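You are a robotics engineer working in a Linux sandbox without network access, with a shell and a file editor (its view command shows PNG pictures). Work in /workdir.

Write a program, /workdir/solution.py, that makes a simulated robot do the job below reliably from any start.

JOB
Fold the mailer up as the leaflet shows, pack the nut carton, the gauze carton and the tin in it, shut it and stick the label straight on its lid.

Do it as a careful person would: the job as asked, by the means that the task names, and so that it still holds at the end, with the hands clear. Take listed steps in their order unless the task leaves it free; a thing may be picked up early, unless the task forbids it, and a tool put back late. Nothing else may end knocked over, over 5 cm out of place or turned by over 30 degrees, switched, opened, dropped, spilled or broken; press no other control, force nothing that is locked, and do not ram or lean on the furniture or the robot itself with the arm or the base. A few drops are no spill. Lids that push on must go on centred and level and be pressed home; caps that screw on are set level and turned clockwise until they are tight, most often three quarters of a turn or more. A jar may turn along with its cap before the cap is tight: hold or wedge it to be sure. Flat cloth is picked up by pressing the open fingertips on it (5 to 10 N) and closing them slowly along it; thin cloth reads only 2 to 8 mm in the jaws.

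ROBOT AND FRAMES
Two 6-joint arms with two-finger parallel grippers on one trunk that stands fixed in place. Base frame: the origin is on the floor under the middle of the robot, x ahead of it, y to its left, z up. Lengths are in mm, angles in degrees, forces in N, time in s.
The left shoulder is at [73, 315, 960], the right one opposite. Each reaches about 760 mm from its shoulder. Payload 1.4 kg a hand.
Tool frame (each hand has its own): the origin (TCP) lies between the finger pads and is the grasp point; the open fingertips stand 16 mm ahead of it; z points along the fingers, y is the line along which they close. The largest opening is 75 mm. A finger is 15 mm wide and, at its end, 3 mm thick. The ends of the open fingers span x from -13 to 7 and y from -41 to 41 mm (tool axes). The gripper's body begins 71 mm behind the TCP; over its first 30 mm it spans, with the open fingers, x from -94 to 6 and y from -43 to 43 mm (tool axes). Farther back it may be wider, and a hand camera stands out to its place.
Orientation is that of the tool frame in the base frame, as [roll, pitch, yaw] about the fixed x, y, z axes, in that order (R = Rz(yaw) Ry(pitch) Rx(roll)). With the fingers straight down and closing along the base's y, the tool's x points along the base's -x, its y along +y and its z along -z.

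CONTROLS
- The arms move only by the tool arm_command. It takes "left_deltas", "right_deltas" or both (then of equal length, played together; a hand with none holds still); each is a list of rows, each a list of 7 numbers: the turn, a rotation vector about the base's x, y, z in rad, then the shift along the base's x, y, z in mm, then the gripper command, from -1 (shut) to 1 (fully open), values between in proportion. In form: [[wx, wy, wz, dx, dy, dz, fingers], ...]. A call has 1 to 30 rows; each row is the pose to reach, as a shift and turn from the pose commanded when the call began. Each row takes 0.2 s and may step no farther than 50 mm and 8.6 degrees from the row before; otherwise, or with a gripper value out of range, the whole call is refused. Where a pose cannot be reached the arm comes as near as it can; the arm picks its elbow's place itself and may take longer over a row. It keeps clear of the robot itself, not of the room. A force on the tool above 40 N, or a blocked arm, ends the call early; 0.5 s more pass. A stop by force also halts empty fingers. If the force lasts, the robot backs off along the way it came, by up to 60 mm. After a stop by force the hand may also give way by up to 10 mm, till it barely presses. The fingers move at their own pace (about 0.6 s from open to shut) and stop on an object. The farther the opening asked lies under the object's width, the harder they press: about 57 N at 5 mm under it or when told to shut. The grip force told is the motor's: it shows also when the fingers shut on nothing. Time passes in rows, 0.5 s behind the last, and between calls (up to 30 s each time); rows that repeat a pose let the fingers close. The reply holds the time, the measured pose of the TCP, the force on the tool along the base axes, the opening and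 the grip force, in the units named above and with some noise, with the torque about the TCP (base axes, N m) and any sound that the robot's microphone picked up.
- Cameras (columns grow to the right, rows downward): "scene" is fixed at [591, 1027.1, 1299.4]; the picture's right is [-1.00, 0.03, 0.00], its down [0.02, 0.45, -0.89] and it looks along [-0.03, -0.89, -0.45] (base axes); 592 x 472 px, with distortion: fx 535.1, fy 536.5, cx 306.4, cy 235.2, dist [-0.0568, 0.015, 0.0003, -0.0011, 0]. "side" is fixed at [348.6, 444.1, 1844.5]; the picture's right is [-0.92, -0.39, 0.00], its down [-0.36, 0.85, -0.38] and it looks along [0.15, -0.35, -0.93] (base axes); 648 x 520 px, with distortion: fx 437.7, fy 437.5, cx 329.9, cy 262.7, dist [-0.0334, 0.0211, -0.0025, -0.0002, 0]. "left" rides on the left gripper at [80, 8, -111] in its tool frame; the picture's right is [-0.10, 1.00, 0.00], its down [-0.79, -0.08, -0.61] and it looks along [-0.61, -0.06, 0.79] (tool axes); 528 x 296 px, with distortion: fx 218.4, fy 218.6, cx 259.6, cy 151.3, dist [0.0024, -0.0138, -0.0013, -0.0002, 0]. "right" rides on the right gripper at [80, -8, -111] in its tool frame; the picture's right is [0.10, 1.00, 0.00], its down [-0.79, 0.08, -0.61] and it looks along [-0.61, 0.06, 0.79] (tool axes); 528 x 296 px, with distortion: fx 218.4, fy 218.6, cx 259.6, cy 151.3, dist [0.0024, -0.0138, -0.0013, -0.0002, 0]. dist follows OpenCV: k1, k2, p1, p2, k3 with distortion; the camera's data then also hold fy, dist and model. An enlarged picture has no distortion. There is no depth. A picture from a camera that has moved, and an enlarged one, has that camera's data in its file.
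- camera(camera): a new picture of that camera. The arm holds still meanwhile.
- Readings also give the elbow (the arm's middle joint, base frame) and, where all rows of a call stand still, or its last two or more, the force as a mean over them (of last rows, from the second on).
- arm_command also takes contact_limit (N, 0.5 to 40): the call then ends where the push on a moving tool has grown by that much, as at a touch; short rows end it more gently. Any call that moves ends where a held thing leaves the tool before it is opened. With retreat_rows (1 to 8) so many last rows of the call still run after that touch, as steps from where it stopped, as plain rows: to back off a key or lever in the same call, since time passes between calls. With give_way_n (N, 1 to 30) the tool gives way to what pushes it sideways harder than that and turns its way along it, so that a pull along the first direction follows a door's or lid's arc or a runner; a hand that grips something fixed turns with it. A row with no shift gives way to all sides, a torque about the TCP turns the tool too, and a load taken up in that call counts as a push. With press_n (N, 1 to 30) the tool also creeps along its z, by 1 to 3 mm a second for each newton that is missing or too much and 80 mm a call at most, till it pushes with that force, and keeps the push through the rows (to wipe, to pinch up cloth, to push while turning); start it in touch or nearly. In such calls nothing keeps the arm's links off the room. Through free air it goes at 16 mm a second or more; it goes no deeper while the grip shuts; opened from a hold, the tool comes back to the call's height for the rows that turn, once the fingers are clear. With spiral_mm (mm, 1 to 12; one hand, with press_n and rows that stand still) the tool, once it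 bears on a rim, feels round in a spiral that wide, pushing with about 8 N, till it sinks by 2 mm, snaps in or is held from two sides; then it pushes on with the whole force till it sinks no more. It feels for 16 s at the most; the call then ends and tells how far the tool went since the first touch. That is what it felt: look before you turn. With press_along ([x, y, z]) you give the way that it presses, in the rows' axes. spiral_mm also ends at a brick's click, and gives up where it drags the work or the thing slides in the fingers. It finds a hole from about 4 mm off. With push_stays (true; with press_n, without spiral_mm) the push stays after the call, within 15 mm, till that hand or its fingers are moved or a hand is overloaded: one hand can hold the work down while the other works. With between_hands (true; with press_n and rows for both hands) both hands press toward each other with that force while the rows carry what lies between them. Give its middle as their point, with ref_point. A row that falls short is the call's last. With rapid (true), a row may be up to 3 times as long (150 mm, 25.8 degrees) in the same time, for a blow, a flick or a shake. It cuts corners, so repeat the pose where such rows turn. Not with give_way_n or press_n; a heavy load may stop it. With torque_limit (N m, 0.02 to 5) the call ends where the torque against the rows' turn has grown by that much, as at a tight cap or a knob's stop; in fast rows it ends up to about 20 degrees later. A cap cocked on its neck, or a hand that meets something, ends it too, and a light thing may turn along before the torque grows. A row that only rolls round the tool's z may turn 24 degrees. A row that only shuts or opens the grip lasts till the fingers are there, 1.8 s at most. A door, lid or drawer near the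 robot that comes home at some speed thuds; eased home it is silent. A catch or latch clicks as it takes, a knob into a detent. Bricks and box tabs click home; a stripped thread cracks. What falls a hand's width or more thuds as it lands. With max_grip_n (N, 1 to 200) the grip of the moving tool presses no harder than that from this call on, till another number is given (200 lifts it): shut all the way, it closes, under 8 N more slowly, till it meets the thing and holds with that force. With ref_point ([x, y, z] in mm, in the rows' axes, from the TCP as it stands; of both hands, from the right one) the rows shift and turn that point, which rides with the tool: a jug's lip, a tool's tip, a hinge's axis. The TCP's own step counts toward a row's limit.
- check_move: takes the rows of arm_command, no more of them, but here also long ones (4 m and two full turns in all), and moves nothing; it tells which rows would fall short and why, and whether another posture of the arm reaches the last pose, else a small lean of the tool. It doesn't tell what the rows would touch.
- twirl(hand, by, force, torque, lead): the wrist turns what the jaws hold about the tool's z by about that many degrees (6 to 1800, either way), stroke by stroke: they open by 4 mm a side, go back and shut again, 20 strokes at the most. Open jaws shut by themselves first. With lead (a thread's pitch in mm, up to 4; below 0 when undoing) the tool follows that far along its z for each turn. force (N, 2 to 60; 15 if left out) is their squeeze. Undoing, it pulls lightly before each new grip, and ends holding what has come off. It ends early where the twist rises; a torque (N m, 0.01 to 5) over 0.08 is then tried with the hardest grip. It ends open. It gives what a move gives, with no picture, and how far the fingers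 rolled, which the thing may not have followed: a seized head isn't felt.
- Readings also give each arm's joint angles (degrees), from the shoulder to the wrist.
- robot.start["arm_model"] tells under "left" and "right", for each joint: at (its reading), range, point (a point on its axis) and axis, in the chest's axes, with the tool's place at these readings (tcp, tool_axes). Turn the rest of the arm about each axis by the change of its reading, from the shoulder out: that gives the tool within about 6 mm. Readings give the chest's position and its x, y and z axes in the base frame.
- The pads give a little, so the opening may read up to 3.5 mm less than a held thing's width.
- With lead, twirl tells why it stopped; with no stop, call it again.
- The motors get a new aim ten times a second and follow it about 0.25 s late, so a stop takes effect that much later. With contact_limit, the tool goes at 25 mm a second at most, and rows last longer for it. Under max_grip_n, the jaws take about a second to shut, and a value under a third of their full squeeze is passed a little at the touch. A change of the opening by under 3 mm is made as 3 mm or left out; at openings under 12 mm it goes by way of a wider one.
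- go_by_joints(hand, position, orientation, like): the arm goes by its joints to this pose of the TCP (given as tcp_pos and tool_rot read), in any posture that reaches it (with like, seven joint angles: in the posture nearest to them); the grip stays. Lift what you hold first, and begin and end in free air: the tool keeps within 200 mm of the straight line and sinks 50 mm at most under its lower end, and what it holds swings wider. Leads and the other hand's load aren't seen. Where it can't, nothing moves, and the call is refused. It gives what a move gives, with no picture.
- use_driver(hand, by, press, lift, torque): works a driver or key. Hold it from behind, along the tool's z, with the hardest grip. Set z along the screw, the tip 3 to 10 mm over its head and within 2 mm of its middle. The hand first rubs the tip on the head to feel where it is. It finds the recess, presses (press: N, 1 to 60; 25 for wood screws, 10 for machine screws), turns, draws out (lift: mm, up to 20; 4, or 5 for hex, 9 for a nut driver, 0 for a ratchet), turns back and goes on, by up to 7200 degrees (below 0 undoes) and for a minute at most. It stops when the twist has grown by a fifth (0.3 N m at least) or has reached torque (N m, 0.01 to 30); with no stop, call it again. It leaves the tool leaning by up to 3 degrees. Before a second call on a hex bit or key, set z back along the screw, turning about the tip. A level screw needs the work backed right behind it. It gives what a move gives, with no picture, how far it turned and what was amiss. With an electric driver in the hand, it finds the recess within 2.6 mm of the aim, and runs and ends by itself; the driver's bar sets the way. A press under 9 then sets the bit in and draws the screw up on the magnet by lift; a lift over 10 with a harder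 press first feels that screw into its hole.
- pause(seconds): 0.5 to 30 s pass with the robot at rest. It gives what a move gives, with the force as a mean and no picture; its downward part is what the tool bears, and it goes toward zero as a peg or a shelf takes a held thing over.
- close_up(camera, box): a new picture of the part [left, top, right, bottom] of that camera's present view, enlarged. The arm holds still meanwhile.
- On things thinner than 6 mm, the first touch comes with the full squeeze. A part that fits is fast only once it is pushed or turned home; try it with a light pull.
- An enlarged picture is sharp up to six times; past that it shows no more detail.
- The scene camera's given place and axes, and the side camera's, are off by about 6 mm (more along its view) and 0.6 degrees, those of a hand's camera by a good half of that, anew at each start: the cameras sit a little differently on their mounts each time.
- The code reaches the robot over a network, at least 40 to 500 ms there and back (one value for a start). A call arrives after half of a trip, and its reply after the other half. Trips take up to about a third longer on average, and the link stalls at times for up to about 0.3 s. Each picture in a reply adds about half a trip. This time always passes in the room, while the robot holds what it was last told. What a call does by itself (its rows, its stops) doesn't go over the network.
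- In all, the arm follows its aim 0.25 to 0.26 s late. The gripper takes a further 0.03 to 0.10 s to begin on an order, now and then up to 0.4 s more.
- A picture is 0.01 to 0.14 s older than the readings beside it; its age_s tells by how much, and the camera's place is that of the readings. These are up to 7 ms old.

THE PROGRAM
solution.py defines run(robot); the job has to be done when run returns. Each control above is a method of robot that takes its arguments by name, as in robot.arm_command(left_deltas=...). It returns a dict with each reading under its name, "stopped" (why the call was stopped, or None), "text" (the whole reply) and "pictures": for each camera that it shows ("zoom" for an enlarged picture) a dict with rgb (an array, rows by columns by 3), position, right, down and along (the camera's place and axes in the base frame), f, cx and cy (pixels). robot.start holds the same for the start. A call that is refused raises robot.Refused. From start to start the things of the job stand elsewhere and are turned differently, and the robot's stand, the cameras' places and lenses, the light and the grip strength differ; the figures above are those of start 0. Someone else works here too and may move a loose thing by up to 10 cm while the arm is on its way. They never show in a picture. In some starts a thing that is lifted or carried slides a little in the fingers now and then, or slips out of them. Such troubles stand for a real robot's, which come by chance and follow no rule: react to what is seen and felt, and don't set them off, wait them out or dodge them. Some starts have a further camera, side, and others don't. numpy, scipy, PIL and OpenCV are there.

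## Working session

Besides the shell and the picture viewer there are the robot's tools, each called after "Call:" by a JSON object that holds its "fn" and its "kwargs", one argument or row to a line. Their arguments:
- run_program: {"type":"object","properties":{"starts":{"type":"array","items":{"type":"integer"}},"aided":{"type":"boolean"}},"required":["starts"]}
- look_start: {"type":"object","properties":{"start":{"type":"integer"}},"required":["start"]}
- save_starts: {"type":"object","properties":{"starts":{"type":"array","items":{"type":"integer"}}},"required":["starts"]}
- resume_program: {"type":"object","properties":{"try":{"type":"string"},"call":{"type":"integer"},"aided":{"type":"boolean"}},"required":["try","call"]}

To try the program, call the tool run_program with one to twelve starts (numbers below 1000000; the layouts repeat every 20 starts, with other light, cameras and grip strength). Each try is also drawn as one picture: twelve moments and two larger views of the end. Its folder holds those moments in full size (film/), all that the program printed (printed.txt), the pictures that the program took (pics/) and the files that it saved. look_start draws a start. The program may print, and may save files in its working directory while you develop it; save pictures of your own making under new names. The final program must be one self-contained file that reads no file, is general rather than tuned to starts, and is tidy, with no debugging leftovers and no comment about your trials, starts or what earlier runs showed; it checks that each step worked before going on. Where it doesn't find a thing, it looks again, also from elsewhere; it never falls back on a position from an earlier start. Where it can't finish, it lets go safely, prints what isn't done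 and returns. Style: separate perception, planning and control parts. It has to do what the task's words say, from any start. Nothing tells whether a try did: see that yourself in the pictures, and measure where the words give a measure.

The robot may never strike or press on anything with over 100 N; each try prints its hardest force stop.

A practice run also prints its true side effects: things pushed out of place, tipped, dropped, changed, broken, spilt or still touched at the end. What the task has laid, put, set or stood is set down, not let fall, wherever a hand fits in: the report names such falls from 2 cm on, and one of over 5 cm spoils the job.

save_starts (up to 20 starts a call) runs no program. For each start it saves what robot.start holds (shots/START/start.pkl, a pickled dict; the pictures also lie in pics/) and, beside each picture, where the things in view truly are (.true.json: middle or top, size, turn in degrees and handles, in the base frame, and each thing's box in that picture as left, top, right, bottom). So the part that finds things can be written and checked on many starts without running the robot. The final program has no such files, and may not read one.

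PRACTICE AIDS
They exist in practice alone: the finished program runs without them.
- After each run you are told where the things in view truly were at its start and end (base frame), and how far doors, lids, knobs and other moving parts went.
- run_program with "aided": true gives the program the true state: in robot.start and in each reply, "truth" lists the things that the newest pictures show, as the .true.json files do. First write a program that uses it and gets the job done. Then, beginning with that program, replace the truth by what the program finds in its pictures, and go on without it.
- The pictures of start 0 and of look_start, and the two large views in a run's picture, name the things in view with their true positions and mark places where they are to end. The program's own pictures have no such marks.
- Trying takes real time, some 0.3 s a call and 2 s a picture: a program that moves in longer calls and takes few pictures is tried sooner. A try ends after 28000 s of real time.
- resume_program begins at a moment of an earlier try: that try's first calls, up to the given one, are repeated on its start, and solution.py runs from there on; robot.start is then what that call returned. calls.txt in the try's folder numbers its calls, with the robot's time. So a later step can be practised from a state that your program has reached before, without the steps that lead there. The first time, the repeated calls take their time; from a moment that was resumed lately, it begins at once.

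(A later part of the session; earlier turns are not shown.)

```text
truly, at the start (base frame, mm): mailer middle [486.0, 11.0, 741.0], turned -138.0 degrees; nut carton middle [409.0, 307.0, 758.0], turned -18.0 degrees; mailer inside top [488.0, 8.0, 743.0], turned -138.0 degrees; gauze carton middle [432.0, 378.0, 758.0], turned -18.0 degrees; tin middle [456.0, 453.0, 758.0], turned -18.0 degrees; label middle [506.0, -354.0, 815.0], turned -57.0 degrees; order parts board middle [432.0, 378.0, 745.0], turned -18.0 degrees; mailer front wall middle [426.0, 77.0, 741.0], turned to 0.0 degrees (shut 90.0, open 0.0); mailer left front ear middle [509.0, 149.0, 741.0], turned to -0.0 degrees (shut 90.0, open 0.0); mailer right front ear middle [346.0, 4.0, 741.0], turned to -0.0 degrees (shut 90.0, open 0.0); label feeder middle [540.0, -332.0, 777.0], turned -57.0 degrees; mailer left outer wall middle [578.0, 93.0, 741.0], turned to -0.0 degrees (shut 90.0, open 0.0); mailer right inner wall middle [335.0, -123.0, 741.0], turned to 0.0 degrees (shut 90.0, open 0.0); mailer left wall top middle [607.0, 119.0, 741.0], turned to 0.0 degrees (shut 90.0, open 0.0); mailer right outer wall middle [393.0, -72.0, 741.0], turned to -0.0 degrees (shut 90.0, open 0.0); mailer right wall top middle [364.0, -97.0, 741.0], turned to 0.0 degrees (shut 90.0, open 0.0)
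truly, at the end (base frame, mm): mailer middle [379.0, 38.0, 741.0], turned -72.0 degrees; nut carton middle [373.0, 66.0, 751.0], turned 16.0 degrees; mailer inside top [382.0, 39.0, 743.0], turned -72.0 degrees; gauze carton middle [412.0, 21.0, 751.0], turned -72.0 degrees; tin middle [367.0, 3.0, 751.0], turned -9.0 degrees; label middle [377.0, 22.0, 812.0], turned -71.0 degrees; mailer lid middle [379.0, 38.0, 810.0], turned to 91.5 degrees (shut 90.0, open 0.0); mailer left wall top middle [352.0, 119.0, 813.0], turned to 82.2 degrees (shut 90.0, open 0.0); mailer left lid wing middle [357.0, 112.0, 784.0], turned to 89.2 degrees (shut 90.0, open 0.0); mailer left inner wall middle [353.0, 115.0, 778.0], turned to 97.2 degrees (shut 90.0, open 0.0); mailer left outer wall middle [351.0, 122.0, 777.0], turned to 89.7 degrees (shut 90.0, open 0.0); mailer left back ear middle [380.0, 128.0, 775.0], turned to 89.5 degrees (shut 90.0, open 0.0); mailer left front ear middle [323.0, 109.0, 776.0], turned to 89.5 degrees (shut 90.0, open 0.0); mailer back wall middle [429.0, 54.0, 777.0], turned to 91.0 degrees (shut 90.0, open 0.0); mailer right wall top middle [405.0, -43.0, 813.0], turned to 81.1 degrees (shut 90.0, open 0.0); mailer tuck flap middle [330.0, 22.0, 776.0], turned to 88.2 degrees (shut 90.0, open 0.0)
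truly, parts that move: mailer front wall turns from 90 (shut) to 0 (open) degrees: 0 at the start, -0.5 to 144.4 on the way, 89.3 at the end; mailer left front ear turns from 90 (shut) to 0 (open) degrees: -0 at the start, -21.5 to 161.2 on the way, 89.5 at the end; mailer right front ear turns from 90 (shut) to 0 (open) degrees: -0 at the start, -21.5 to 154.6 on the way, 89.6 at the end; mailer left outer wall turns from 90 (shut) to 0 (open) degrees: -0 at the start, -0 to 89.9 on the way, 89.7 at the end; mailer right inner wall turns from 90 (shut) to 0 (open) degrees: 0 at the start, -2.6 to 108.5 on the way, 98.3 at the end; mailer left wall top turns from 90 (shut) to 0 (open) degrees: 0 at the start, 0 to 97.8 on the way, 82.2 at the end; mailer right outer wall turns from 90 (shut) to 0 (open) degrees: -0 at the start, -0 to 90.4 on the way, 89.7 at the end; mailer right wall top turns from 90 (shut) to 0 (open) degrees: 0 at the start, -1.3 to 97.9 on the way, 81.1 at the end

start 57: the program ran to its end; ended at 1826 s after 819 calls; force stops 2, the hardest at 43 N; side effects: none; picture: runs/088_start57/film.png
truly, at the start (base frame, mm): mailer middle [423.0, -54.0, 741.0], turned -66.0 degrees; nut carton middle [573.0, 408.0, 758.0], turned -170.0 degrees; mailer inside top [427.0, -52.0, 743.0], turned -66.0 degrees; gauze carton middle [586.0, 334.0, 758.0], turned -170.0 degrees; tin middle [599.0, 257.0, 758.0], turned -170.0 degrees; label middle [451.0, -392.0, 815.0], turned -128.0 degrees; label feeder middle [483.0, -416.0, 777.0], turned -128.0 degrees; mailer right front ear middle [386.0, -189.0, 741.0], turned to -0.0 degrees (shut 90.0, open 0.0); mailer right inner wall middle [503.0, -238.0, 741.0], turned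 to 0.0 degrees (shut 90.0, open 0.0); mailer right wall top middle [488.0, -203.0, 741.0], turned to 0.0 degrees (shut 90.0, open 0.0); mailer right outer wall middle [472.0, -168.0, 741.0], turned to -0.0 degrees (shut 90.0, open 0.0); mailer front wall middle [341.0, -90.0, 741.0], turned to 0.0 degrees (shut 90.0, open 0.0)
truly, at the end (base frame, mm): mailer middle [404.0, 10.0, 741.0], turned -78.0 degrees; nut carton middle [395.0, 40.0, 751.0], turned -168.0 degrees; mailer inside top [407.0, 11.0, 743.0], turned -78.0 degrees; gauze carton middle [433.0, -12.0, 751.0], turned -77.0 degrees; tin middle [387.0, -26.0, 751.0], turned -159.0 degrees; label middle [409.0, -5.0, 812.0], turned -79.0 degrees; mailer lid middle [404.0, 10.0, 810.0], turned to 91.5 degrees (shut 90.0, open 0.0); mailer left wall top middle [386.0, 93.0, 813.0], turned to 80.3 degrees (shut 90.0, open 0.0); mailer left lid wing middle [389.0, 86.0, 784.0], turned to 89.2 degrees (shut 90.0, open 0.0); mailer left inner wall middle [386.0, 89.0, 779.0], turned to 99.0 degrees (shut 90.0, open 0.0); mailer left outer wall middle [385.0, 96.0, 777.0], turned to 89.7 degrees (shut 90.0, open 0.0); mailer left back ear middle [414.0, 99.0, 775.0], turned to 89.5 degrees (shut 90.0, open 0.0); mailer left front ear middle [356.0, 87.0, 776.0], turned to 89.5 degrees (shut 90.0, open 0.0); mailer back wall middle [456.0, 21.0, 777.0], turned to 91.1 degrees (shut 90.0, open 0.0); mailer right wall top middle [421.0, -74.0, 813.0], turned to 87.7 degrees (shut 90.0, open 0.0); mailer tuck flap middle [353.0, -1.0, 776.0], turned to 88.2 degrees (shut 90.0, open 0.0)
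truly, parts that move: mailer right front ear turns from 90 (shut) to 0 (open) degrees: -0 at the start, -27.6 to 156.2 on the way, 89.5 at the end; mailer right inner wall turns from 90 (shut) to 0 (open) degrees: 0 at the start, -4.8 to 110.3 on the way, 91.7 at the end; mailer right wall top turns from 90 (shut) to 0 (open) degrees: 0 at the start, -3.4 to 98 on the way, 87.7 at the end; mailer right outer wall turns from 90 (shut) to 0 (open) degrees: -0 at the start, -0 to 90.3 on the way, 89.6 at the end; mailer front wall turns from 90 (shut) to 0 (open) degrees: 0 at the start, 0 to 146.5 on the way, 89.3 at the end; mailer left front ear turns from 90 (shut) to 0 (open) degrees: -0 at the start, -27.6 to 160.4 on the way, 89.5 at the end; mailer left outer wall turns from 90 (shut) to 0 (open) degrees: -0 at the start, -0 to 90.3 on the way, 89.7 at the end; mailer left wall top turns from 90 (shut) to 0 (open) degrees: 0 at the start, -0.1 to 98 on the way, 80.3 at the end

start 58: the program ran to its end; ended at 1740 s after 718 calls; force stops 0; side effects: none; picture: runs/088_start58/film.png
truly, at the start (base frame, mm): mailer middle [438.0, 23.0, 741.0], turned -60.0 degrees; nut carton middle [482.0, 367.0, 758.0], turned -87.0 degrees; mailer inside top [441.0, 25.0, 743.0], turned -60.0 degrees; gauze carton middle [557.0, 371.0, 758.0], turned -87.0 degrees; tin middle [635.0, 375.0, 758.0], turned -87.0 degrees; label middle [432.0, -306.0, 815.0], turned -127.0 degrees; label feeder middle [465.0, -331.0, 777.0], turned -127.0 degrees; mailer right front ear middle [416.0, -116.0, 741.0], turned to -0.0 degrees (shut 90.0, open 0.0); mailer right inner wall middle [538.0, -151.0, 741.0], turned to 0.0 degrees (shut 90.0, open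 0.0); mailer left inner wall middle [337.0, 197.0, 741.0], turned to 0.0 degrees (shut 90.0, open 0.0); mailer right wall top middle [519.0, -118.0, 741.0], turned to 0.0 degrees (shut 90.0, open 0.0); mailer right outer wall middle [499.0, -85.0, 741.0], turned to -0.0 degrees (shut 90.0, open 0.0); order parts board middle [557.0, 371.0, 745.0], turned -87.0 degrees; mailer front wall middle [360.0, -22.0, 741.0], turned to 0.0 degrees (shut 90.0, open 0.0); mailer left wall top middle [356.0, 164.0, 741.0], turned to 0.0 degrees (shut 90.0, open 0.0)
truly, at the end (base frame, mm): mailer middle [401.0, 11.0, 741.0], turned -78.0 degrees; nut carton middle [396.0, 41.0, 751.0], turned -169.0 degrees; mailer inside top [405.0, 12.0, 743.0], turned -78.0 degrees; gauze carton middle [436.0, -9.0, 751.0], turned -78.0 degrees; tin middle [391.0, -22.0, 751.0], turned -76.0 degrees; label middle [405.0, -6.0, 812.0], turned -78.0 degrees; mailer left wall top middle [384.0, 94.0, 813.0], turned to 81.9 degrees (shut 90.0, open 0.0); mailer lid middle [401.0, 11.0, 810.0], turned to 91.5 degrees (shut 90.0, open 0.0); mailer left lid wing middle [387.0, 87.0, 784.0], turned to 89.2 degrees (shut 90.0, open 0.0); mailer left inner wall middle [385.0, 91.0, 779.0], turned to 97.5 degrees (shut 90.0, open 0.0); mailer left outer wall middle [383.0, 98.0, 777.0], turned to 89.7 degrees (shut 90.0, open 0.0); mailer left front ear middle [354.0, 88.0, 776.0], turned to 89.5 degrees (shut 90.0, open 0.0); mailer left back ear middle [413.0, 100.0, 775.0], turned to 89.5 degrees (shut 90.0, open 0.0); mailer tuck flap middle [351.0, 0.0, 776.0], turned to 88.1 degrees (shut 90.0, open 0.0); mailer front wall middle [348.0, 0.0, 777.0], turned to 89.3 degrees (shut 90.0, open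 0.0); mailer back wall middle [453.0, 22.0, 777.0], turned to 91.0 degrees (shut 90.0, open 0.0)
truly, parts that move: mailer right front ear turns from 90 (shut) to 0 (open) degrees: -0 at the start, -25 to 154.5 on the way, 89.5 at the end; mailer right inner wall turns from 90 (shut) to 0 (open) degrees: 0 at the start, -3.1 to 110.1 on the way, 97.8 at the end; mailer left inner wall turns from 90 (shut) to 0 (open) degrees: 0 at the start, 0 to 106.8 on the way, 97.5 at the end; mailer right wall top turns from 90 (shut) to 0 (open) degrees: 0 at the start, -1.8 to 98.1 on the way, 81.5 at the end; mailer right outer wall turns from 90 (shut) to 0 (open) degrees: -0 at the start, -0 to 90.4 on the way, 89.7 at the end; mailer front wall turns from 90 (shut) to 0 (open) degrees: 0 at the start, 0 to 145.6 on the way, 89.3 at the end; mailer left wall top turns from 90 (shut) to 0 (open) degrees: 0 at the start, 0 to 97.9 on the way, 81.9 at the end; mailer left front ear turns from 90 (shut) to 0 (open) degrees: -0 at the start, -25 to 158.7 on the way, 89.5 at the end
```

```bash
cd /workdir; cp -r src tools/src_088; for s in 40 41 42 43 45 46 48 51 54 56 57 58; do echo "$s: $(grep -c '^look' runs/088_start$s/log.txt) $(grep 'FAILED' runs/088_start$s/log.txt | sed 's/ *FAILED//' | cut -c1-50 | uniq -c | tr -s ' ' | tr '\n' ';')"; done; ./lg.sh 088_start40 'pack_items' | cut -c1-150
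```

```text
40: 34  1 stopped in row 8 (left hand): the held thing left; 1 the tin has been moved; 2 the tin is not in the fingers; 2 the tin has been moved; 1 the tin is not in the fingers;
41: 39  1 the label is not in the fingers; 3 the label is not to be seen;
42: 22 
43: 43  1 the gauze carton has been moved;
45: 42  1 stopped in row 2 (left hand): the force on the to; 1 the tin has been moved;
46: 28  3 no clear pose for the right hand; 1 the back wall is not gripped (no clear pose for t; 3 no clear pose for the right hand; 1 the back wall is not gripped (no clear pose for t; 3 no clear pose for the right hand; 1 the back wall is not gripped (no clear pose for t; 3 no clear pose for the right hand; 1 the back wall is not gripped (no clear pose for t;
48: 39 
51: 42  1 the mailer has been moved;
54: 25 
56: 39  1 stopped in row 6 (left hand): the held thing left; 1 the mailer has been moved;
57: 43  2 stopped in row 4 (left hand): the force on the to; 1 stopped in row 9 (left hand): the held thing left;
58: 37 
== pack_items 1935s cpu 94s
   located gauze carton [ 1.3 -0.6  0. ] 0
   seen [-1.5 -0.   0. ] 0.56
grip 51.1 l[-379.8 99.7 13.5] e[-0.6 0.7 -0. ] F[-1. -0. 2.] M[0. 3. 1.] -1 0
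grip 51.1 l[19.7 10.6 93.6] e[3.3 2.4 2.9] F[0. 0. 2.] M[0. 3. 1.] -1 0 lid=1
   moved gauze carton [409.0, 36.0, 752.0] [417.0, 31.0, 752.0] -91.0 -91.0
grip 51.1 l[27.7 19.4 6.9] e[-0.7 -1.4 -0.4] F[-2. -3. 3.] M[1. 4. 1.] -1 0
look27 fit 0.56 0s [384.  58. -90.] | [ 3. -2.] 0
   shows gauze carton (array([28.5, 32. ]), 0) 0.38
   located tin [-1.9  1.7  0. ] 31
   seen [2. 0. 0.] 0.75
grip 46.5 l[-336.1 188.8 14. ] e[-0.5 -1.5 -0.5] F[-0. 0. 2.] M[1. 3. 1.] -0 0
grip 46.5 l[21.4 -19.5 92.9] e[3.6 2.5 3.6] F[-2. -3. -2.] M[1. 3. 1.] -0 0
   ! stopped in row 8 (left hand): the held thing left the tool
   moved tin [351.0, 36.0, 767.0] [351.0, 43.0, 767.0] -85.0 -86.0
   FAILED stopped in row 8 (left hand): the held thing left the tool; the commanded pose is now the measured one
look28 fit 0.56 1s [382.  57. -90.] | [ 3. -2.] 0
   located tin [10.   4.9 -7. ] -4
   seen [-25.    4.5   0. ] 0.36
   FAILED the tin has been moved
look29 fit 0.57 1s [382.  57. -90.] | [ 3. -2.] 0
   located tin [12.1  6.7 -7. ] -4
   seen [11.   0.5  0. ] 0.39
   moved gauze carton [415.0, 29.0, 751.0] [420.0, 28.0, 751.0] -91.0 -89.0
   moved tin [351.0, 43.0, 767.0] [355.0, 40.0, 767.0] -86.0 -84.0
   moved gauze carton [424.0, 29.0, 751.0] [431.0, 54.0, 751.0] -88.0 -66.0
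grip 20.5 l[29.7 -23.8 9.5] e[-1.7 -2.8 -3. ] F[-1. 0. 4.] M[-17. 7. 1.] 26 0
   moved tin [358.0, 37.0, 767.0] [361.0, 40.0, 767.0] -64.0 -65.0
   FAILED the tin is not in the fingers
look30 fit 0.57 6s [388.  76. -64.] | [ 2. -1.] 0
   located tin [14.2  4.7 -7. ] -25
   seen [ 6. -7.  0.] 0.5
   moved gauze carton [434.0, 55.0, 751.0] [440.0, 54.0, 751.0] -67.0 -68.0
   moved tin [361.0, 40.0, 767.0] [365.0, 41.0, 767.0] -65.0 -66.0
grip 21.4 l[34.7 -39.9 4.7] e[0.5 -0.5 1.8] F[0. 1. 3.] M[5. 9. 2.] -2 0 F=90
   moved tin [365.0, 41.0, 767.0] [370.0, 41.0, 767.0] -66.0 -66.0
   FAILED the tin is not in the fingers
look31 fit 0.57 1s [399.  76. -66.] | [ 2. -1.] -1
   located tin [  60.2 -140.7  -10. ] -24
   seen False 0.14
   FAILED the tin has been moved
look32 fit 0.58 1s [399.  76. -66.] | [ 2. -1.] -1
   located tin [  67.6 -155.   -10. ] -24
   seen False 0.14
   FAILED the tin has been moved
look33 fit 0.58 0s [399.  76. -66.] | [ 2. -1.] -1
   located tin [16.9  5.5 -7. ] -24
   seen [ 4.5 -4.   0. ] 0.41
   moved gauze carton [444.0, 53.0, 751.0] [445.0, 61.0, 751.0] -69.0 -63.0
grip 19.8 l[38.7 -41. 4.7] e[-1.1 1.5 1.8] F[0. -0. 2.] M[-2. 3. 1.] 6 0
   moved gauze carton [445.0, 61.0, 751.0] [451.0, 63.0, 751.0] -63.0 -62.0
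   moved tin [373.0, 41.0, 767.0] [380.0, 42.0, 767.0] -60.0 -59.0
   FAILED the tin is not in the fingers
look34 fit 0.56 1s [403.  83. -59.] | [ 2. -0.] 0
   shows tin (array([ 28.5, -40.5]), 0) 0.38
   shows tin (array([ 21. , -39.5]), 0) 0.34
EXC Failed('the tin is not packed (the tin is not in the fingers)') pack_items:2587 pack_item:2579 until:2372
```

```bash
cd /workdir && cat > b.py <<'EOF'
from lib import *
R=load('runs/088_start40/views.pkl')
ims=[]
for i,d in enumerate(R):
    if d['tag']=='peer':
        w,vs=reload(d);t=d['truth']['tin'];print(i,t['centre'],t.get('tilt'),t['yaw'],apply(inverse(w.ground),t['centre']));ims.append(vs[0].rgb)
sheet(ims[:9],size=(400,300))
EOF
python3 b.py; grep -h 'FAILED stopped' -B4 -A3 runs/088_start{45,56,57}/log.txt | cut -c1-170
```

```text
27 [568.0, 392.0, 758.0] 0 -121.0 [-332.9  183.2   18. ]
29 [568.0, 392.0, 758.0] 0 -121.0 [-333.7  185.8   18. ]
30 [568.0, 392.0, 758.0] 0 -121.0 [-333.7  185.8   18. ]
32 [351.0, 43.0, 767.0] 90 -86.0 [ 14.3 -30.8  27. ]
34 [351.0, 43.0, 767.0] 90 -86.0 [ 14.2 -30.8  27. ]
36 [361.0, 40.0, 767.0] 90 -65.0 [ 20.6 -39.7  27. ]
38 [370.0, 41.0, 767.0] 90 -66.0 [ 20.1 -41.   27. ]
39 [370.0, 41.0, 767.0] 90 -66.0 [ 20.1 -41.   27. ]
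40 [370.0, 41.0, 767.0] 90 -66.0 [ 20.1 -41.   27. ]
41 [370.0, 41.0, 767.0] 90 -66.0 [ 20.1 -41.   27. ]
43 [370.0, 41.0, 767.0] 90 -66.0 [ 20.2 -41.   27. ]
45 [370.0, 41.0, 767.0] 90 -66.0 [ 20.1 -41.   27. ]
46 [370.0, 41.0, 767.0] 90 -66.0 [ 20.1 -41.   27. ]
47 [370.0, 41.0, 767.0] 90 -66.0 [ 20.1 -41.   27. ]
49 [380.0, 42.0, 767.0] 90 -59.0 [ 23.3 -40.5  27. ]
50 [380.0, 42.0, 767.0] 90 -59.0 [ 23.3 -40.5  27. ]
palm 0 l[-85.7 13.3 29.2] e[0.9 -3. -19.8] F[-4. -8. 28.] M[4. -2. 1.] -0 0
palm 0 l[-85.2 12.3 27.9] e[0.4 -2. -21.5] F[-4. -10. 33.] M[4. -2. 1.] -1 0
palm 0 l[-85.5 11.6 27. ] e[0.7 -1.3 -23.5] F[-4. -12. 37.] M[4. -2. 1.] -1 0
   ! stopped in row 2 (left hand): the force on the tool passed its limit at 41 N (the readings are from after the stop)
   FAILED stopped in row 2 (left hand): the force on the tool passed its limit at 41 N (the readings are from after the stop); the commanded pose is now the measured one
look16 fit 0.58 5s [380.  -8. -96.] tL=88 iL=92 | [ 1. -1.] 1 ERR tL=88/76 ERR feL=97/90
   near 0.37/211
   near 0.44/193
--
   located tin [10.4  2.5  0. ] -72
   seen [2. 0. 0.] 0.69
grip 47.0 l[-367.5 88.1 11.4] e[-0.1 1.5 2.1] F[0. -1. 2.] M[-3. 2. 1.] 0 0
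   ! stopped in row 6 (left hand): the held thing left the tool
   FAILED stopped in row 6 (left hand): the held thing left the tool; the commanded pose is now the measured one
look25 fit 0.58 0s [382.  81. -89.] | [ 1. -0.] 1
   located tin [8.1 3.5 0. ] -70
   seen [2.5 1.5 0. ] 0.7
--
palm 0 l[-82.6 15.4 35. ] e[-2.2 -5.1 -21.5] F[-3. -7. 23.] M[3. 10. 1.] -0 0
palm 0 l[-82.2 13. 30.9] e[-2.6 -2.7 -21.4] F[-3. -8. 28.] M[3. 10. 1.] -0 0
palm 0 l[-82.4 12.4 29.4] e[-2.4 -2.1 -22.9] F[-3. -11. 35.] M[3. 10. 1.] -1 0
   ! stopped in row 4 (left hand): the force on the tool passed its limit at 40 N (the readings are from after the stop)
   FAILED stopped in row 4 (left hand): the force on the tool passed its limit at 40 N (the readings are from after the stop); the commanded pose is now the measured one
look15 fit 0.52 3s [373. -25. -95.] F=83 B=80 feL=96 iL=49 | [-1. -1.] 0 ERR iL=49/61 ERR tL=64/51 ERR feL=96/87
   near 0.47/138
   near 0.50/160
--
palm 0 l[-84. 15.3 35.8] e[-0.8 -5. -22.3] F[-4. -7. 25.] M[1. 7. 1.] -0 0
palm 0 l[-84.4 13. 30.8] e[-0.4 -2.7 -21.3] F[-3. -9. 29.] M[1. 7. 1.] -0 0
palm 0 l[-84.4 12.4 29.8] e[-0.4 -2.1 -23.3] F[-4. -10. 34.] M[1. 7. 1.] -0 0
   ! stopped in row 4 (left hand): the force on the tool passed its limit at 43 N (the readings are from after the stop)
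   FAILED stopped in row 4 (left hand): the force on the tool passed its limit at 43 N (the readings are from after the stop); the commanded pose is now the measured one
   ! left hand out of reach, : row 1 (row 1: the arm can't take that pose from this posture; short by 0.0 mm and 3.0 degrees)
look17 fit 0.58 4s [373. -24. -95.] feL=102 beL=86 oL=90 tL=86 iL=99 | [-1. -0.] 1 ERR tL=86/75 ERR feL=102/90
   near 0.44/204
--
   seen [-1.5  0.   0. ] 0.72
grip 47.2 l[-251.6 215.3 10. ] e[1.1 1.8 3.5] F[0. -1. 2.] M[1. 7. 1.] -1 0
   ! heard: thud
   ! stopped in row 9 (left hand): the held thing left the tool
   FAILED stopped in row 9 (left hand): the held thing left the tool; the commanded pose is now the measured one
look29 fit 0.59 1s [382.   6. -90.] | [-0. -1.] 1
   located tin [-3.3  2.7  0. ] 82
   seen [0.  1.5 0. ] 0.72
```

View /tmp/m.jpg

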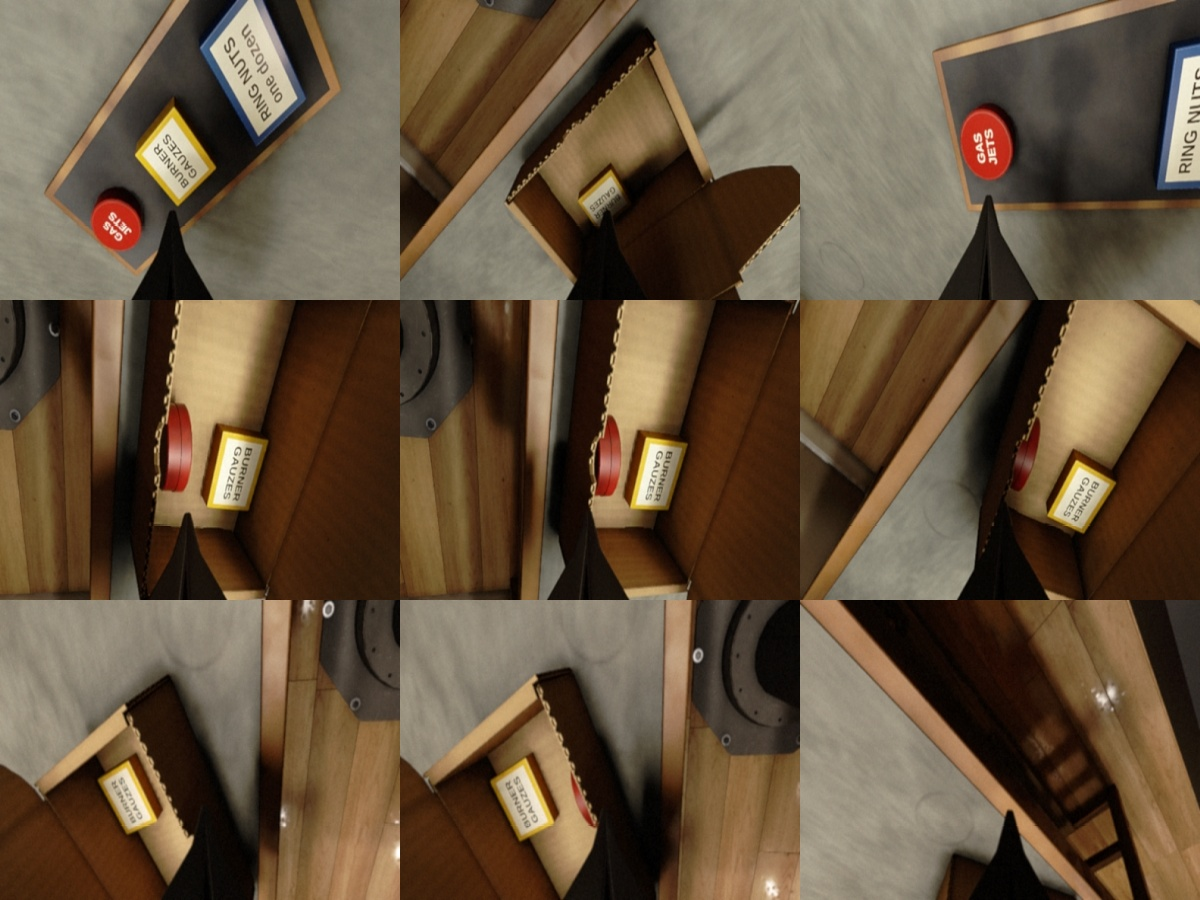

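```bash
cd /workdir && ./lg.sh 088_start41 'stick_label' | head -12; ./lg.sh 088_start42 'build_right' | head -30; grep -A200 build_right runs/088_start42/log.txt | grep '^back' | head -4 | cut -c1-150;  ./lg.sh 088_start51 'shut_lid' | grep -v moved | cut -c1-150; for s in 43 45 48 56 57 58; do grep -h 'label \[\|shows peeled\|located label' runs/088_start$s/log.txt | tr -s ' ' | tr '\n' ' '; tail -1 runs/088_start$s/log.txt | sed 's/.*lab//'; done
```

```text
== stick_label 2877s cpu 298s
   located label [ 0.1 -1.3  0. ] 0
   FAILED the label is not in the fingers
look36 fit 0.58 1s [402.   8. -77.] | [ 2. -4.] 0
   shows peeled label False 0.06
   shows peeled label False 0.03
   FAILED the label is not to be seen
look37 fit 0.58 1s [402.   8. -77.] | [ 2. -4.] 0 ERR wL=84/89
   shows peeled label False 0.05
   shows peeled label False 0.04
   FAILED the label is not to be seen
look38 fit 0.58 1s [402.   8. -77.] | [ 2. -4.] 0 ERR wL=82/89
== build_right_side 1540s cpu 56s
grip 2.6 l[-40.1 -52.1 41.5] e[-1.5 -3. -2.6] F[1. 3. -0.] M[-6. 11. 1.] 1 0
carried l[-135.4 -58.5 44.1] e[-0.2 1.9 0.6] F[1. 3. -2.] M[-108. 6. 3.] 6 1
set l[-134.9 -58.8 40.1] e[-0.6 2.2 -1.4] F[-1. -1. 15.] M[-106. 6. 2.] 6 0 F=89
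look18 fit 0.57 0s [380. 143. -92.] | [ 1. -0.] 0
peak r[48.9 34.5 35.4] e[4.1 -3.5 -4.4] F[3. -3. 2.] M[-7. 10. 2.] 1 0
look19 fit 0.57 1s [380. 142. -92.] beR=22 | [0. 0.] 0
peak r[54.7 38. 31.4] e[-2.4 -0.6 3.8] F[-0. 1. 2.] M[-6. 10. 2.] 1 0
look20 fit 0.57 1s [380. 142. -92.] beR=16 | [0. 0.] 0
peak r[54. 42.5 33.6] e[-2.8 -2.9 1.5] F[2. -1. 3.] M[-6. 10. 2.] 1 0
look21 fit 0.57 1s [380. 142. -92.] beR=17 | [ 1. -0.] 0
peak r[50.4 43.9 35.8] e[0.9 -4.5 -0.8] F[2. -1. 3.] M[-6. 10. 2.] 1 0
look22 fit 0.57 1s [380. 142. -92.] beR=18 | [ 1. -0.] 0
EXC Failed('the back_earR does not stay folded') build_right_side:2566 build_side:2553 fold_in:2531 until:2372
back_earR r[128.1 44. 27.7] e[-3.6 1.3 5.9] F[-1. 1. 1.] M[-7. 10. 2.] 1 0 beR=23 iR=1
back_earR r[96.9 19.2 33.5] e[2.1 4.7 1.3] F[0. -0. 2.] M[-7. 10. 2.] 1 0 beR=20
back_earR r[51.5 27.7 36.3] e[7. -3.6 -5.1] F[4. -2. 2.] M[-7. 10. 2.] 1 0
back_earR r[48.9 34.5 35.8] e[4.1 -3.5 -4.7] F[4. -3. 2.] M[-7. 10. 2.] 1 0
== shut_lid 2633s cpu 88s
grip 2.4 l[3. 63. 200.7] e[-1.8 -3. -0.8] F[-3. -3. -0.] M[-5. 17. 1.] 1 0 wR=87 beR=90 wL=88
look37 fit 0.58 6s [398.   5. -77.] lid=10 tuck=49 | [ 5. -3.] 0
peak l[14.6 -35.7 83.3] e[0.4 -3.2 2.7] F[-0. 1. 3.] M[-5. 16. 1.] 1 0
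look38 fit 0.49 5s [396.   6. -78.] lid=51 wL=95 | [ 3. -2.] 0
dipped l[19.3 -38.9 59.4] e[0.7 -3.2 -2. ] F[-0. -1. 3.] M[-4. 17. 1.] 2 0 tuck=123 lid=43 B=88
down r[55.9 21.8 130. ] e[-0.7 -4.5 -1. ] F[-0. 1. 1.] M[-3. 22. 1.] 3 0
down r[52.4 18.1 128.3] e[2.8 -10.6 -9.4] F[1. 7. 2.] M[-3. 22. 1.] 3 0
down r[55.7 22.5 115.5] e[-1.1 -11.6 -2.3] F[-0. -2. 2.] M[-3. 22. 1.] 3 0 lid=52
down r[55. 18.3 113.4] e[-0.5 -11. -4.6] F[1. 8. 2.] M[-2. 22. 1.] 3 0 F=87 lid=54
down r[54.9 12.6 108.5] e[-0.4 -8.4 -4.5] F[1. 8. 3.] M[-2. 21. 1.] 2 0 tuck=119 lid=59
down r[55.2 8. 105.1] e[-0.7 -6.5 -6.1] F[2. 7. 3.] M[-2. 19. 1.] 1 0 tuck=116 lid=62
down r[56.2 -1. 91. ] e[-1.6 -2.7 -1.2] F[1. 4. 1.] M[-2. 19. 1.] 1 0 tuck=101 F=89 lid=74 B=90
down r[55.7 -10.4 73.1] e[-0.7 -2.5 3.4] F[1. 6. 0.] M[-2. 19. 1.] 1 0 tuck=91 lid=89
look39 fit 0.60 4s [399.   6. -79.] lid=86 tuck=95 | [ 3. -1.] 0 ERR wL=93/89
look40 fit 0.53 7s [399.   7. -79.] lid=82 tuck=36 | [3. 0.] 0
look41 fit 0.53 8s [399.   7. -79.] tuck=36 | [ 3. -0.] 0
look42 fit 0.56 4s [399.   7. -79.] tuck=35 | [ 3. -0.] 0
EXC Failed('the lid does not stay shut') shut_lid:2606 until:2372
 located label [-1.6 1.8 0. ] 0  label [3. 2.] 1.0 0.65  shows peeled label (array([20.5, 3. ]), 0) 0.73  shows peeled label (array([20.5, 2.5]), 0) 0.74 ', [20.0, 2.0, 72.0], 1)]
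 located label [-4. 5.6 0. ] 1  label [5. 3.5] -1.0 0.65  shows peeled label (array([21.5, 5. ]), -1) 0.79  shows peeled label (array([21.5, 4.5]), -1) 0.79 ', [20.0, 3.0, 73.0], -1)]
 located label [-2.5 -0.6 0. ] 0  label [-1.5 4. ] -1.0 0.73  shows peeled label (array([19. , 1.5]), -2) 0.8  shows peeled label (array([20., 3.]), -1) 0.81 ', [19.0, 1.0, 73.0], -1)]
 located label [-5. -1.6 0. ] 0  label [5. 8.] -0.0 0.64  shows peeled label (array([18. , -5.5]), 0) 0.9  shows peeled label (array([17. , -5.5]), 0) 0.92 ', [17.0, -8.0, 72.0], 2)]
 located label [-2.1 -2. 0. ] 1  label [-0.5 3.5] -2.0 0.7  shows peeled label (array([18. , 2.5]), -2) 0.81  shows peeled label (array([18. , 2.5]), -2) 0.8 ', [16.0, 2.0, 72.0], -1)]
 located label [ 0.9 -6. 0. ] -1  label [1. 1.5] -1.0 0.7  shows peeled label (array([19.5, 1. ]), -1) 0.86  shows peeled label (array([20. , 0.5]), -1) 0.87 ', [20.0, -0.0, 72.0], 2)]
```

```bash
cd /workdir && cat src/see.py
```

```text
GOOD_FIT = 0.42
SEARCH_ORDER = ['back'] + [name for name in CREASES if name not in ('back', 'topL', 'topR')]
TELLTALES = {'back': ('base', 'tuck', 'lid'), 'lid': ('tuck',), 'front': ('front_earL', 'front_earR'), 'outerL': ('topL', 'innerL'),
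             'outerR': ('topR', 'innerR')}
MAP_CELL = 6.0
TABLE_MAP = np.dstack([*np.mgrid[-90:1050:MAP_CELL, -660:660:MAP_CELL], np.full((190, 220), TABLE)])
WORK_AREA = (np.abs(TABLE_MAP[..., 0] - 530) < 200) & (np.abs(TABLE_MAP[..., 1]) < 450)
BLANK_MAP = np.min(list(OUTLINE_MAPS.values()), 0)


def off_blank(place, points):
    """How far points on the table lie outside the flat blank in this place."""
    flat = apply(inverse(place), points)[..., :2] - MAP_ORIGIN
    within = np.clip(flat, 0, (679, 629))
    return sample(BLANK_MAP, within) + np.linalg.norm(flat - within, axis=-1)


def colours_at(views, cells):
    seen = [(view, *view.sees(TABLE_MAP[cells])) for view in views]
    return np.vstack([sample(view.rgb, pixels)[shown] for view, pixels, shown in seen]).astype(float)


def find_palette(views, place=None):
    """The mat's colour in one camera's views, and the card's tint beside it; None if they show too little. Without the
    flat blank's place, the mat is taken to be the greyer half of the table."""
    if place is None:
        colours = colours_at(views, WORK_AREA)
        ranked = colours[np.argsort(tint_of(colours / 128))]
        mat, card = (ranked[int(a * len(ranked)):int(b * len(ranked))] for a, b in ((.15, .45), (.8, .95)))
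    else:
        off = off_blank(place, TABLE_MAP)
        mat, card = colours_at(views, WORK_AREA & (off > 25) & (off < 150)), colours_at(views, off < -12)
    if min(len(mat), len(card)) < 150:
        return None
    mat = np.median(mat, 0) + 1
    return mat, max(0.1, np.median(tint_of(card / mat)))


def find_blank(views):
    """The flat blank's place, and the places in which the single views show it; None if it is not found."""
    yaws, reach = np.arange(0, 360, 5), int(330 / MAP_CELL)
    patch = np.dstack([*np.mgrid[-reach:reach + 1, -reach:reach + 1] * MAP_CELL, np.zeros((2 * reach + 1,) * 2)])
    offs = [off_blank(flat_frame(0, 0, yaw), patch) for yaw in yaws]
    stencils = [np.float32((off < 1) - 1.0 * ((off > 1) & (off < 35))) for off in offs]
    matches = []
    for view in views:
        pixels, shown = view.sees(TABLE_MAP)
        evidence = (2 * sample(view.card, pixels) - 1) * (shown & (TABLE_MAP[..., 0] > 230))
        matches.append(np.array([cv2.matchTemplate(evidence, s, cv2.TM_CCORR) / np.abs(s).sum() for s in stencils]))
    window = dict(size=(5, 19, 19), mode=('wrap', 'nearest', 'nearest'))
    total = sum(maximum_filter(match, **window) + 0.2 * match for match in matches)
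    near = maximum_filter(total == total.max(), **window)

    def place(scores):
        turn, i, j = np.unravel_index(scores.argmax(), scores.shape)
        return flat_frame(*TABLE_MAP[i + reach, j + reach, :2], wrap(yaws[turn]))
    singles = [(view, place(match * near)) for view, match in zip(views, matches) if match[near].max() > 0.4]
    return (place(total), singles) if len(singles) > 1 else None


def survey_blank(world, views):
    """Find the flat blank in the first views, and with it the cameras' colours and errors. Returns whether it was found."""
    by_camera = {view.camera: [v for v in views if v.camera == view.camera] for view in views}
    world.palettes = {camera: find_palette(by_camera[camera]) for camera in HANDS}
    found = find_blank([world.adopt(view) for view in views if view.camera in HANDS])
    if found is None:
        return False
    world.may_have_slid(30, 10, found[0])
    spots = vec((-170, -20, CARD), (170, -20, CARD), (0, 220, CARD))
    for view, pixels in [(view, view.project(apply(place, spots))) for view, place in found[1]]:
        world.observe_spots(view, spots, pixels, 4.0)
    world.observe([view for view, _ in found[1]])
    palettes = {camera: find_palette([world.adopt(v) for v in own], world.ground) for camera, own in by_camera.items()}
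    world.palettes.update({camera: palette for camera, palette in palettes.items() if palette})
    used = [view for view, _ in found[1]]
    world.observe([world.adopt(view) for view in views if view.camera in world.palettes and view not in used])
    return True


def likeness(world, views, folds=None, panels=PANELS, slack=0.5):
    """For each panel, how well its cut edges show within this many mm of the model's, and over how many samples. Once
    the box stands, the lid's edges count only above its rim, where they cannot be taken for the walls'."""
    frames, total = world.panels(**(folds or {})), np.zeros((len(PANELS), 2))
    which = np.array([name in panels for name in PANELS])[EDGE_PANEL]
    of_lid = np.isin(list(PANELS), carried_by('lid'))[EDGE_PANEL[which]] & ('back' in world.locked)
    for view in views:
        *edges, seen = world.edges_in(view, frames, which)
        seen &= ~of_lid | (edges[0][:, 2] > TABLE + 81)
        if seen.any():
            points, pixels, normals, cut = (values[seen] for values in edges)
            reach = 0.7 + slack * view.f[0] / np.linalg.norm(points - view.pose[:3, 3], axis=1)[:, None]
            strength = edge_strength(view, pixels, normals, cut, np.linspace(-reach, reach + np.maximum(cut, 0)[:, None], 9)[..., 0].T).max(1)
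            card = sample(view.card, pixels - (reach + 2) * normals)
            merit = np.tanh(strength / 0.06) * (0.3 + 0.7 * card) + 0.3 * card - 0.65 - (points[:, 2] < TABLE - 4)
            np.add.at(total, EDGE_PANEL[which][seen], np.column_stack([merit, np.ones(len(merit))]))
    return total.T


def fold_choices(world, name):
    """The states to try for one crease, and the panels that tell them apart."""
    if name == 'back':
        return ([dict(back=a, tilt=a) for a in np.arange(0, 45, 1.0)] + [dict(back=a, tilt=0) for a in np.arange(30, 125, 1.0)]), PANELS
    if name.startswith('inner'):
        return [{'top' + name[-1]: 0.46 * a, name: 0.54 * a} for a in range(0, 190, 3)], [name]
    if name == 'lid' and world.doubt('tuck') + world.folds['tuck'] > 15:
        return [dict(lid=a, tuck=t) for a in range(-12, 99, 3) for t in (0, *range(36, 130, 9))], carried_by(name)
    low, high = (-40, 130) if 'ear' in name else (-8, 104) if name.startswith('outer') else (-15, 130)
    return [{name: a} for a in np.arange(low, high, 2.5)], [name] if name.startswith('outer') else carried_by(name)


def find_place(world, views, folds):
    """The place near the known one in which the mailer, so folded, covers nothing but card in the views."""
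    frames, ground = world.panels(**folds), world.ground
    points = np.vstack([apply(frames[name], np.insert(EDGE_POINT - 4 * EDGE_NORMAL, 2, 1.5, 1)[EDGE_PANEL == i][::3])
                        for i, name in enumerate(PANELS)])
    shifts = np.mgrid[-120:121:8, -120:121:8, :1].reshape(3, -1).T
    best = (-np.inf, ground)
    for turn in range(-48, 49, 4):
        turned = about(ground[:3, 3], UP, turn)
        scores = -0.02 * (np.linalg.norm(shifts, axis=1) + abs(turn))
        for view in views:
            pixels, shown = view.sees(apply(turned, points) + shifts[:, None])
            scores += np.where(shown, sample(view.card, pixels), 0.8).sum(1)
        best = max(best, (scores.max(), frame(p=shifts[scores.argmax()]) @ turned @ ground), key=lambda pair: pair[0])
    return best[1]


def track_mailer(world, views, former):
    """Fit the mailer to the views, whether it has been folded as expected or is nearer its former folds, and also if
    it has been moved. Returns how good the fit is."""
    for name in ANGLES:
        world.expect(name, *world.locked.get(name, (None, np.hypot(world.doubt(name), 1.0))))
    prior, expected = (world.x, world.cov), world.folds
    unsure = [name.replace('tilt', 'back') for name in ANGLES if world.doubt(name) > 3.5]

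    def fit(place, folds, spread):
        world.x, world.cov = prior[0].copy(), prior[1].copy()
        world.may_have_slid(spread, spread / 2, place)
        for name in folds.keys() - world.locked.keys():
            angle = folds[name]
            world.expect(name, angle, min(world.doubt(name) + abs(angle - expected[name]), 10 if name.startswith('top') else 1.5 * spread))
        world.observe(views, 4)

    def search(name):
        states, panels = fold_choices(world, name)

        def merit(state):
            surprise = min(abs(state.get(name, world.folds[name]) - folds[name]) for folds in (expected, former))
            return likeness(world, views, state, panels, 1.5)[0].sum() - 3 * bool(state) - min(surprise, 40) / (8 if name in unsure else 3)
        for crease, angle in max([{}] + states, key=merit).items():
            world.expect(crease, angle)

    def refine(place, folds):
        fit(place, folds, 4)
        for searched in unsure, ():
            score, samples = likeness(world, views)
            poor = [name for name, bad in zip(PANELS, score < 0.33 * samples - 1) if bad]
            poor += ['lid'] * int(score.sum() < GOOD_FIT * samples.sum())
            for name in SEARCH_ORDER:
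                if name not in world.locked and (name in searched or set(poor) & {name, *TELLTALES.get(name, ())}):
                    search(name)
            fit(world.ground, world.folds, 1.5)
        score, samples = likeness(world, views).sum(1)
        return score, score / max(samples, 100), world.x, world.cov
    results = [refine(world.ground, expected)]
    rocked = [dict(former, back=a, tilt=a) for a in (12, 25) if former['back'] < 45]
    for folds in [former, expected] + rocked:
        if max(result[1] for result in results) < GOOD_FIT:
            world.x, world.cov = prior
            results.append(refine(find_place(world, [world.adopt(view) for view in views], folds), folds))
    _, share, world.x, world.cov = max(results, key=lambda result: result[0])
    if share < GOOD_FIT / 2:
        world.x, world.cov = prior
    return share


def mosaic(views, level):
    """The colours on the table's map, as most of the views show them if all that they show lay at this level."""
    seen = [(view, *view.sees(TABLE_MAP + (level - TABLE) * UP)) for view in views]
    colours = np.ma.array([sample(view.colour, pixels) for view, pixels, _ in seen],
                          mask=[np.dstack([~shown] * 3) for _, _, shown in seen])
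    return np.ma.median(colours, 0).filled(1).astype(np.float32)


def find_table_edge(colours, blank):
    """Where the table ends towards the robot: a rim's width before the mat does."""
    beside = (np.abs(TABLE_MAP[..., 1]) < 480) & (off_blank(blank, TABLE_MAP) > 10)
    rim = ((tint_of(colours) > 0.15) & beside).sum(1) > 0.6 * beside.sum(1)
    x = TABLE_MAP[:, 0, 0]
    return x[rim & (x < 450)].max(initial=BASE['left'][0]) - 10


def find_leaflet(colours):
    """The solid that the leaflet's stand fills, or None."""
    white = cv2.morphologyEx(np.uint8((colours.min(2) > 1.15) & (tint_of(colours) < 0.06)), cv2.MORPH_OPEN, np.ones((2, 25)))
    if white.sum() < 100:
        return None
    foot = cv2.boxPoints(cv2.minAreaRect(np.float32(TABLE_MAP[white > 0][:, :2])))
    return np.array([(*corner, TABLE + z) for corner in foot for z in (0, 250)])


def rectangle(width, length):
    return vec((-1, -1), (1, -1), (1, 1), (-1, 1)) * (width / 2, length / 2)


class Looks:
    """A thing's looks: a white patch of this size amid a hue, which weights on the logarithms of red, green and blue
    and an offset tell. The hue fills a body of this outline and height; one without height is a mere surround.
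    It is looked for at these yaws, and counts as seen from this least merit on."""

    def __init__(self, patch, hue, outline, height, yaws, least):
        self.patch, self.hue, self.outline, self.height = rectangle(*patch), vec(*hue), outline, height
        self.yaws, self.least = yaws, least

    def marks(self, view, pixels):
        """How much each pixel has the hue, and how white it is."""
        colour = sample(view.colour, pixels)
        hue, white = np.log(colour + 0.1) @ self.hue[:3] + self.hue[3], np.minimum((colour.min(-1) - 0.9) / 0.4, 1)
        if not self.height:
            white *= 1 - sample(view.card, pixels)
        return [np.float32(np.clip(mark, 0, 1)) for mark in (hue / 0.3, white)]

    def stencils(self, yaw, foot, cell, half):
        """Weights for the two marks on a map of the top's plane, on which the foot shows shifted this far."""
        def drawn(points):
            hull = cv2.convexHull(np.round(16 * (points[:, ::-1] / cell + half)).astype(np.int32))
            return cv2.fillConvexPoly(np.zeros((2 * half + 1,) * 2, np.uint8), hull, 1, shift=4)

        def rim(area, width):
            return (cv2.distanceTransform(area, cv2.DIST_L2, 3) * cell < width) & (area > 0)

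        def contrast(area, whole, width):
            ring = rim(1 - whole, width)
            return np.float32(area / area.sum() - ring / max(ring.sum(), 1))
        top, patch = (outline @ rot(UP, yaw)[:2, :2].T for outline in (self.outline, self.patch))
        body, patch = drawn(np.vstack([top, top + foot])), drawn(patch)
        return contrast(body > patch, body, self.height / 2), contrast(rim(patch, 5), patch, 4.5) * self.patch.any()


THINGS = {'gauze carton': Looks((45, 34), (-2, 3, -1, -0.03), rectangle(52, 44), ITEM_HEIGHT, range(0, 180, 10), 0.18),
          'nut carton': Looks((32, 62), (-1, 0, 1, -0.05), rectangle(42, 72), ITEM_HEIGHT, range(0, 180, 10), 0.3),
          'tin': Looks((0, 0), (1, -2, 1, -0.04), cv2.ellipse2Poly((0, 0), (240, 240), 0, 0, 360, 10) / 10, ITEM_HEIGHT, (0,), 0.3),
          'label': Looks((60, 85), (0, 0, -1.5, 0.5), rectangle(104, 129), 0, range(-90, 90, 10), 0.48),
          'peeled label': Looks((60, 85), (0, 0, 0, 1), rectangle(70, 95), 0, range(-90, 90, 6), 0.52)}


def match_thing(view, name, plane, reach, cell, yaws):
    """How well a thing shows at best with its top in this plane, within this reach of the origin, and in what pose."""
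    looks = THINGS[name]
    half = int((np.linalg.norm(looks.outline, axis=1).max() + 1.4 * looks.height) / cell)
    n = int(reach / cell) + half
    spots = np.dstack([*np.mgrid[-n:n + 1, -n:n + 1] * cell, np.zeros((2 * n + 1,) * 2)])
    pixels, shown = view.sees(apply(plane, spots))
    marks = [mark * shown for mark in looks.marks(view, pixels)]
    eye, best = apply(inverse(plane), view.pose[:3, 3]), (-np.inf,)
    foot = np.clip(eye[:2] * looks.height / (abs(eye[2]) + looks.height), -18, 18)
    for yaw in yaws:
        hue, white = (cv2.matchTemplate(*pair, cv2.TM_CCORR) for pair in zip(marks, looks.stencils(yaw, foot, cell, half)))
        merit = np.maximum(hue, 0) * (bool(looks.height) + white)
        i, j = np.unravel_index(merit.argmax(), merit.shape)
        if merit[i, j] > best[0]:
            best = merit[i, j], plane @ frame(rot(UP, yaw), spots[i + half, j + half])
    return best


def find_thing(views, name, plane, reach, share=1.0):
    """The pose in which a thing stands on this plane, within this reach of its origin; None if its merit is under this
    share of the least."""
    looks, matches = THINGS[name], []
    for view in views:
        top = plane @ frame(p=looks.height * UP)
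        top[:3, 3] = match_thing(view, name, top, reach, 2.5, looks.yaws)[1][:3, 3]
        top = match_thing(view, name, top, min(reach, 20), 1.5, looks.yaws)[1]
        matches.append(match_thing(view, name, top, 4, 0.5, range(-7, 8) if len(looks.yaws) > 1 else (0,)))
    merit, top = max(matches, key=lambda match: match[0])
    return top @ frame(p=-looks.height * UP) if merit > share * looks.least else None
```

```bash
cd /workdir && cat > b.py <<'EOF'
from lib import *
R=load('runs/088_start41/views.pkl')
ims=[]
k=[i for i,d in enumerate(R) if d['tag']=='look36'][0]
for d in R[k-3:k]:
    w,vs=reload(d);t=d['truth']['label'];print(t['centre'],t.get('tilt'),t['yaw']);ims.append(vs[0].rgb)
def ov(w,v):
    im=v.rgb.copy();_,px,_,_,seen=w.edges_in(v,w.panels())
    for p in px[seen]: cv2.circle(im,(int(round(p[0])),int(round(p[1]))),1,(255,0,0),-1)
    return im
R=load('runs/088_start42/views.pkl')
for d in R:
    if d['tag'] in('look19',):
        w,vs=reload(d);ims+=[v.rgb for v in vs][:2];print([v.camera for v in vs])
R=load('runs/088_start51/views.pkl')
for d in R:
    if d['tag'] in('look41',):
        w,vs=reload(d);ims+=[ov(w,v) for v in vs][:3]
sheet(ims[:8],size=(400,300),cols=4)
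EOF
python3 b.py; grep -h '^off' runs/088_start*/log.txt
```

```text
[484.0, -321.0, 815.0] 0 -72.0
[394.0, -8.0, 880.0] 38 -77.0
[394.0, -8.0, 880.0] 38 -77.0
['right', 'scene', 'side']
off [-5.9  2.2] 0.7 sd [1.1 1.8 0.2] edge 296.0 leaflet 882.0
off [ 0.9 -0.4] -0.2 sd [1.2 1.6 0.2] edge 254.0 leaflet 828.0
off [-10.5  -5.8] -0.8 sd [1.2 1.7 0.2] edge 242.0 leaflet 828.0
off [1.7 0.5] -0.2 sd [1.2 1.6 0.2] edge 206.0 leaflet 768.0
off [1.1 4.7] 0.3 sd [1.1 1.6 0.2] edge 254.0 leaflet 840.0
off [-11.1   3.5] 0.2 sd [1.1 1.6 0.2] edge 242.0 leaflet 816.0
off [-6.1 -0.9] 0.6 sd [1.1 1.7 0.2] edge 296.0 leaflet 861.0
off [-18.7  -5.3] -1.3 sd [1.2 1.5 0.2] edge 188.0 leaflet 750.0
off [-4.5 -1.7] -0.4 sd [1.2 1.7 0.2] edge 248.0 leaflet 834.0
off [-3.6 -2.7] -1.1 sd [1.1 1.7 0.2] edge 302.0 leaflet 888.0
off [-6.1  2. ] -0.5 sd [1.2 1.5 0.1] edge 248.0 leaflet 816.0
off [-4.2 -5.9] -1.0 sd [1.1 1.6 0.2] edge 248.0 leaflet 816.0
```

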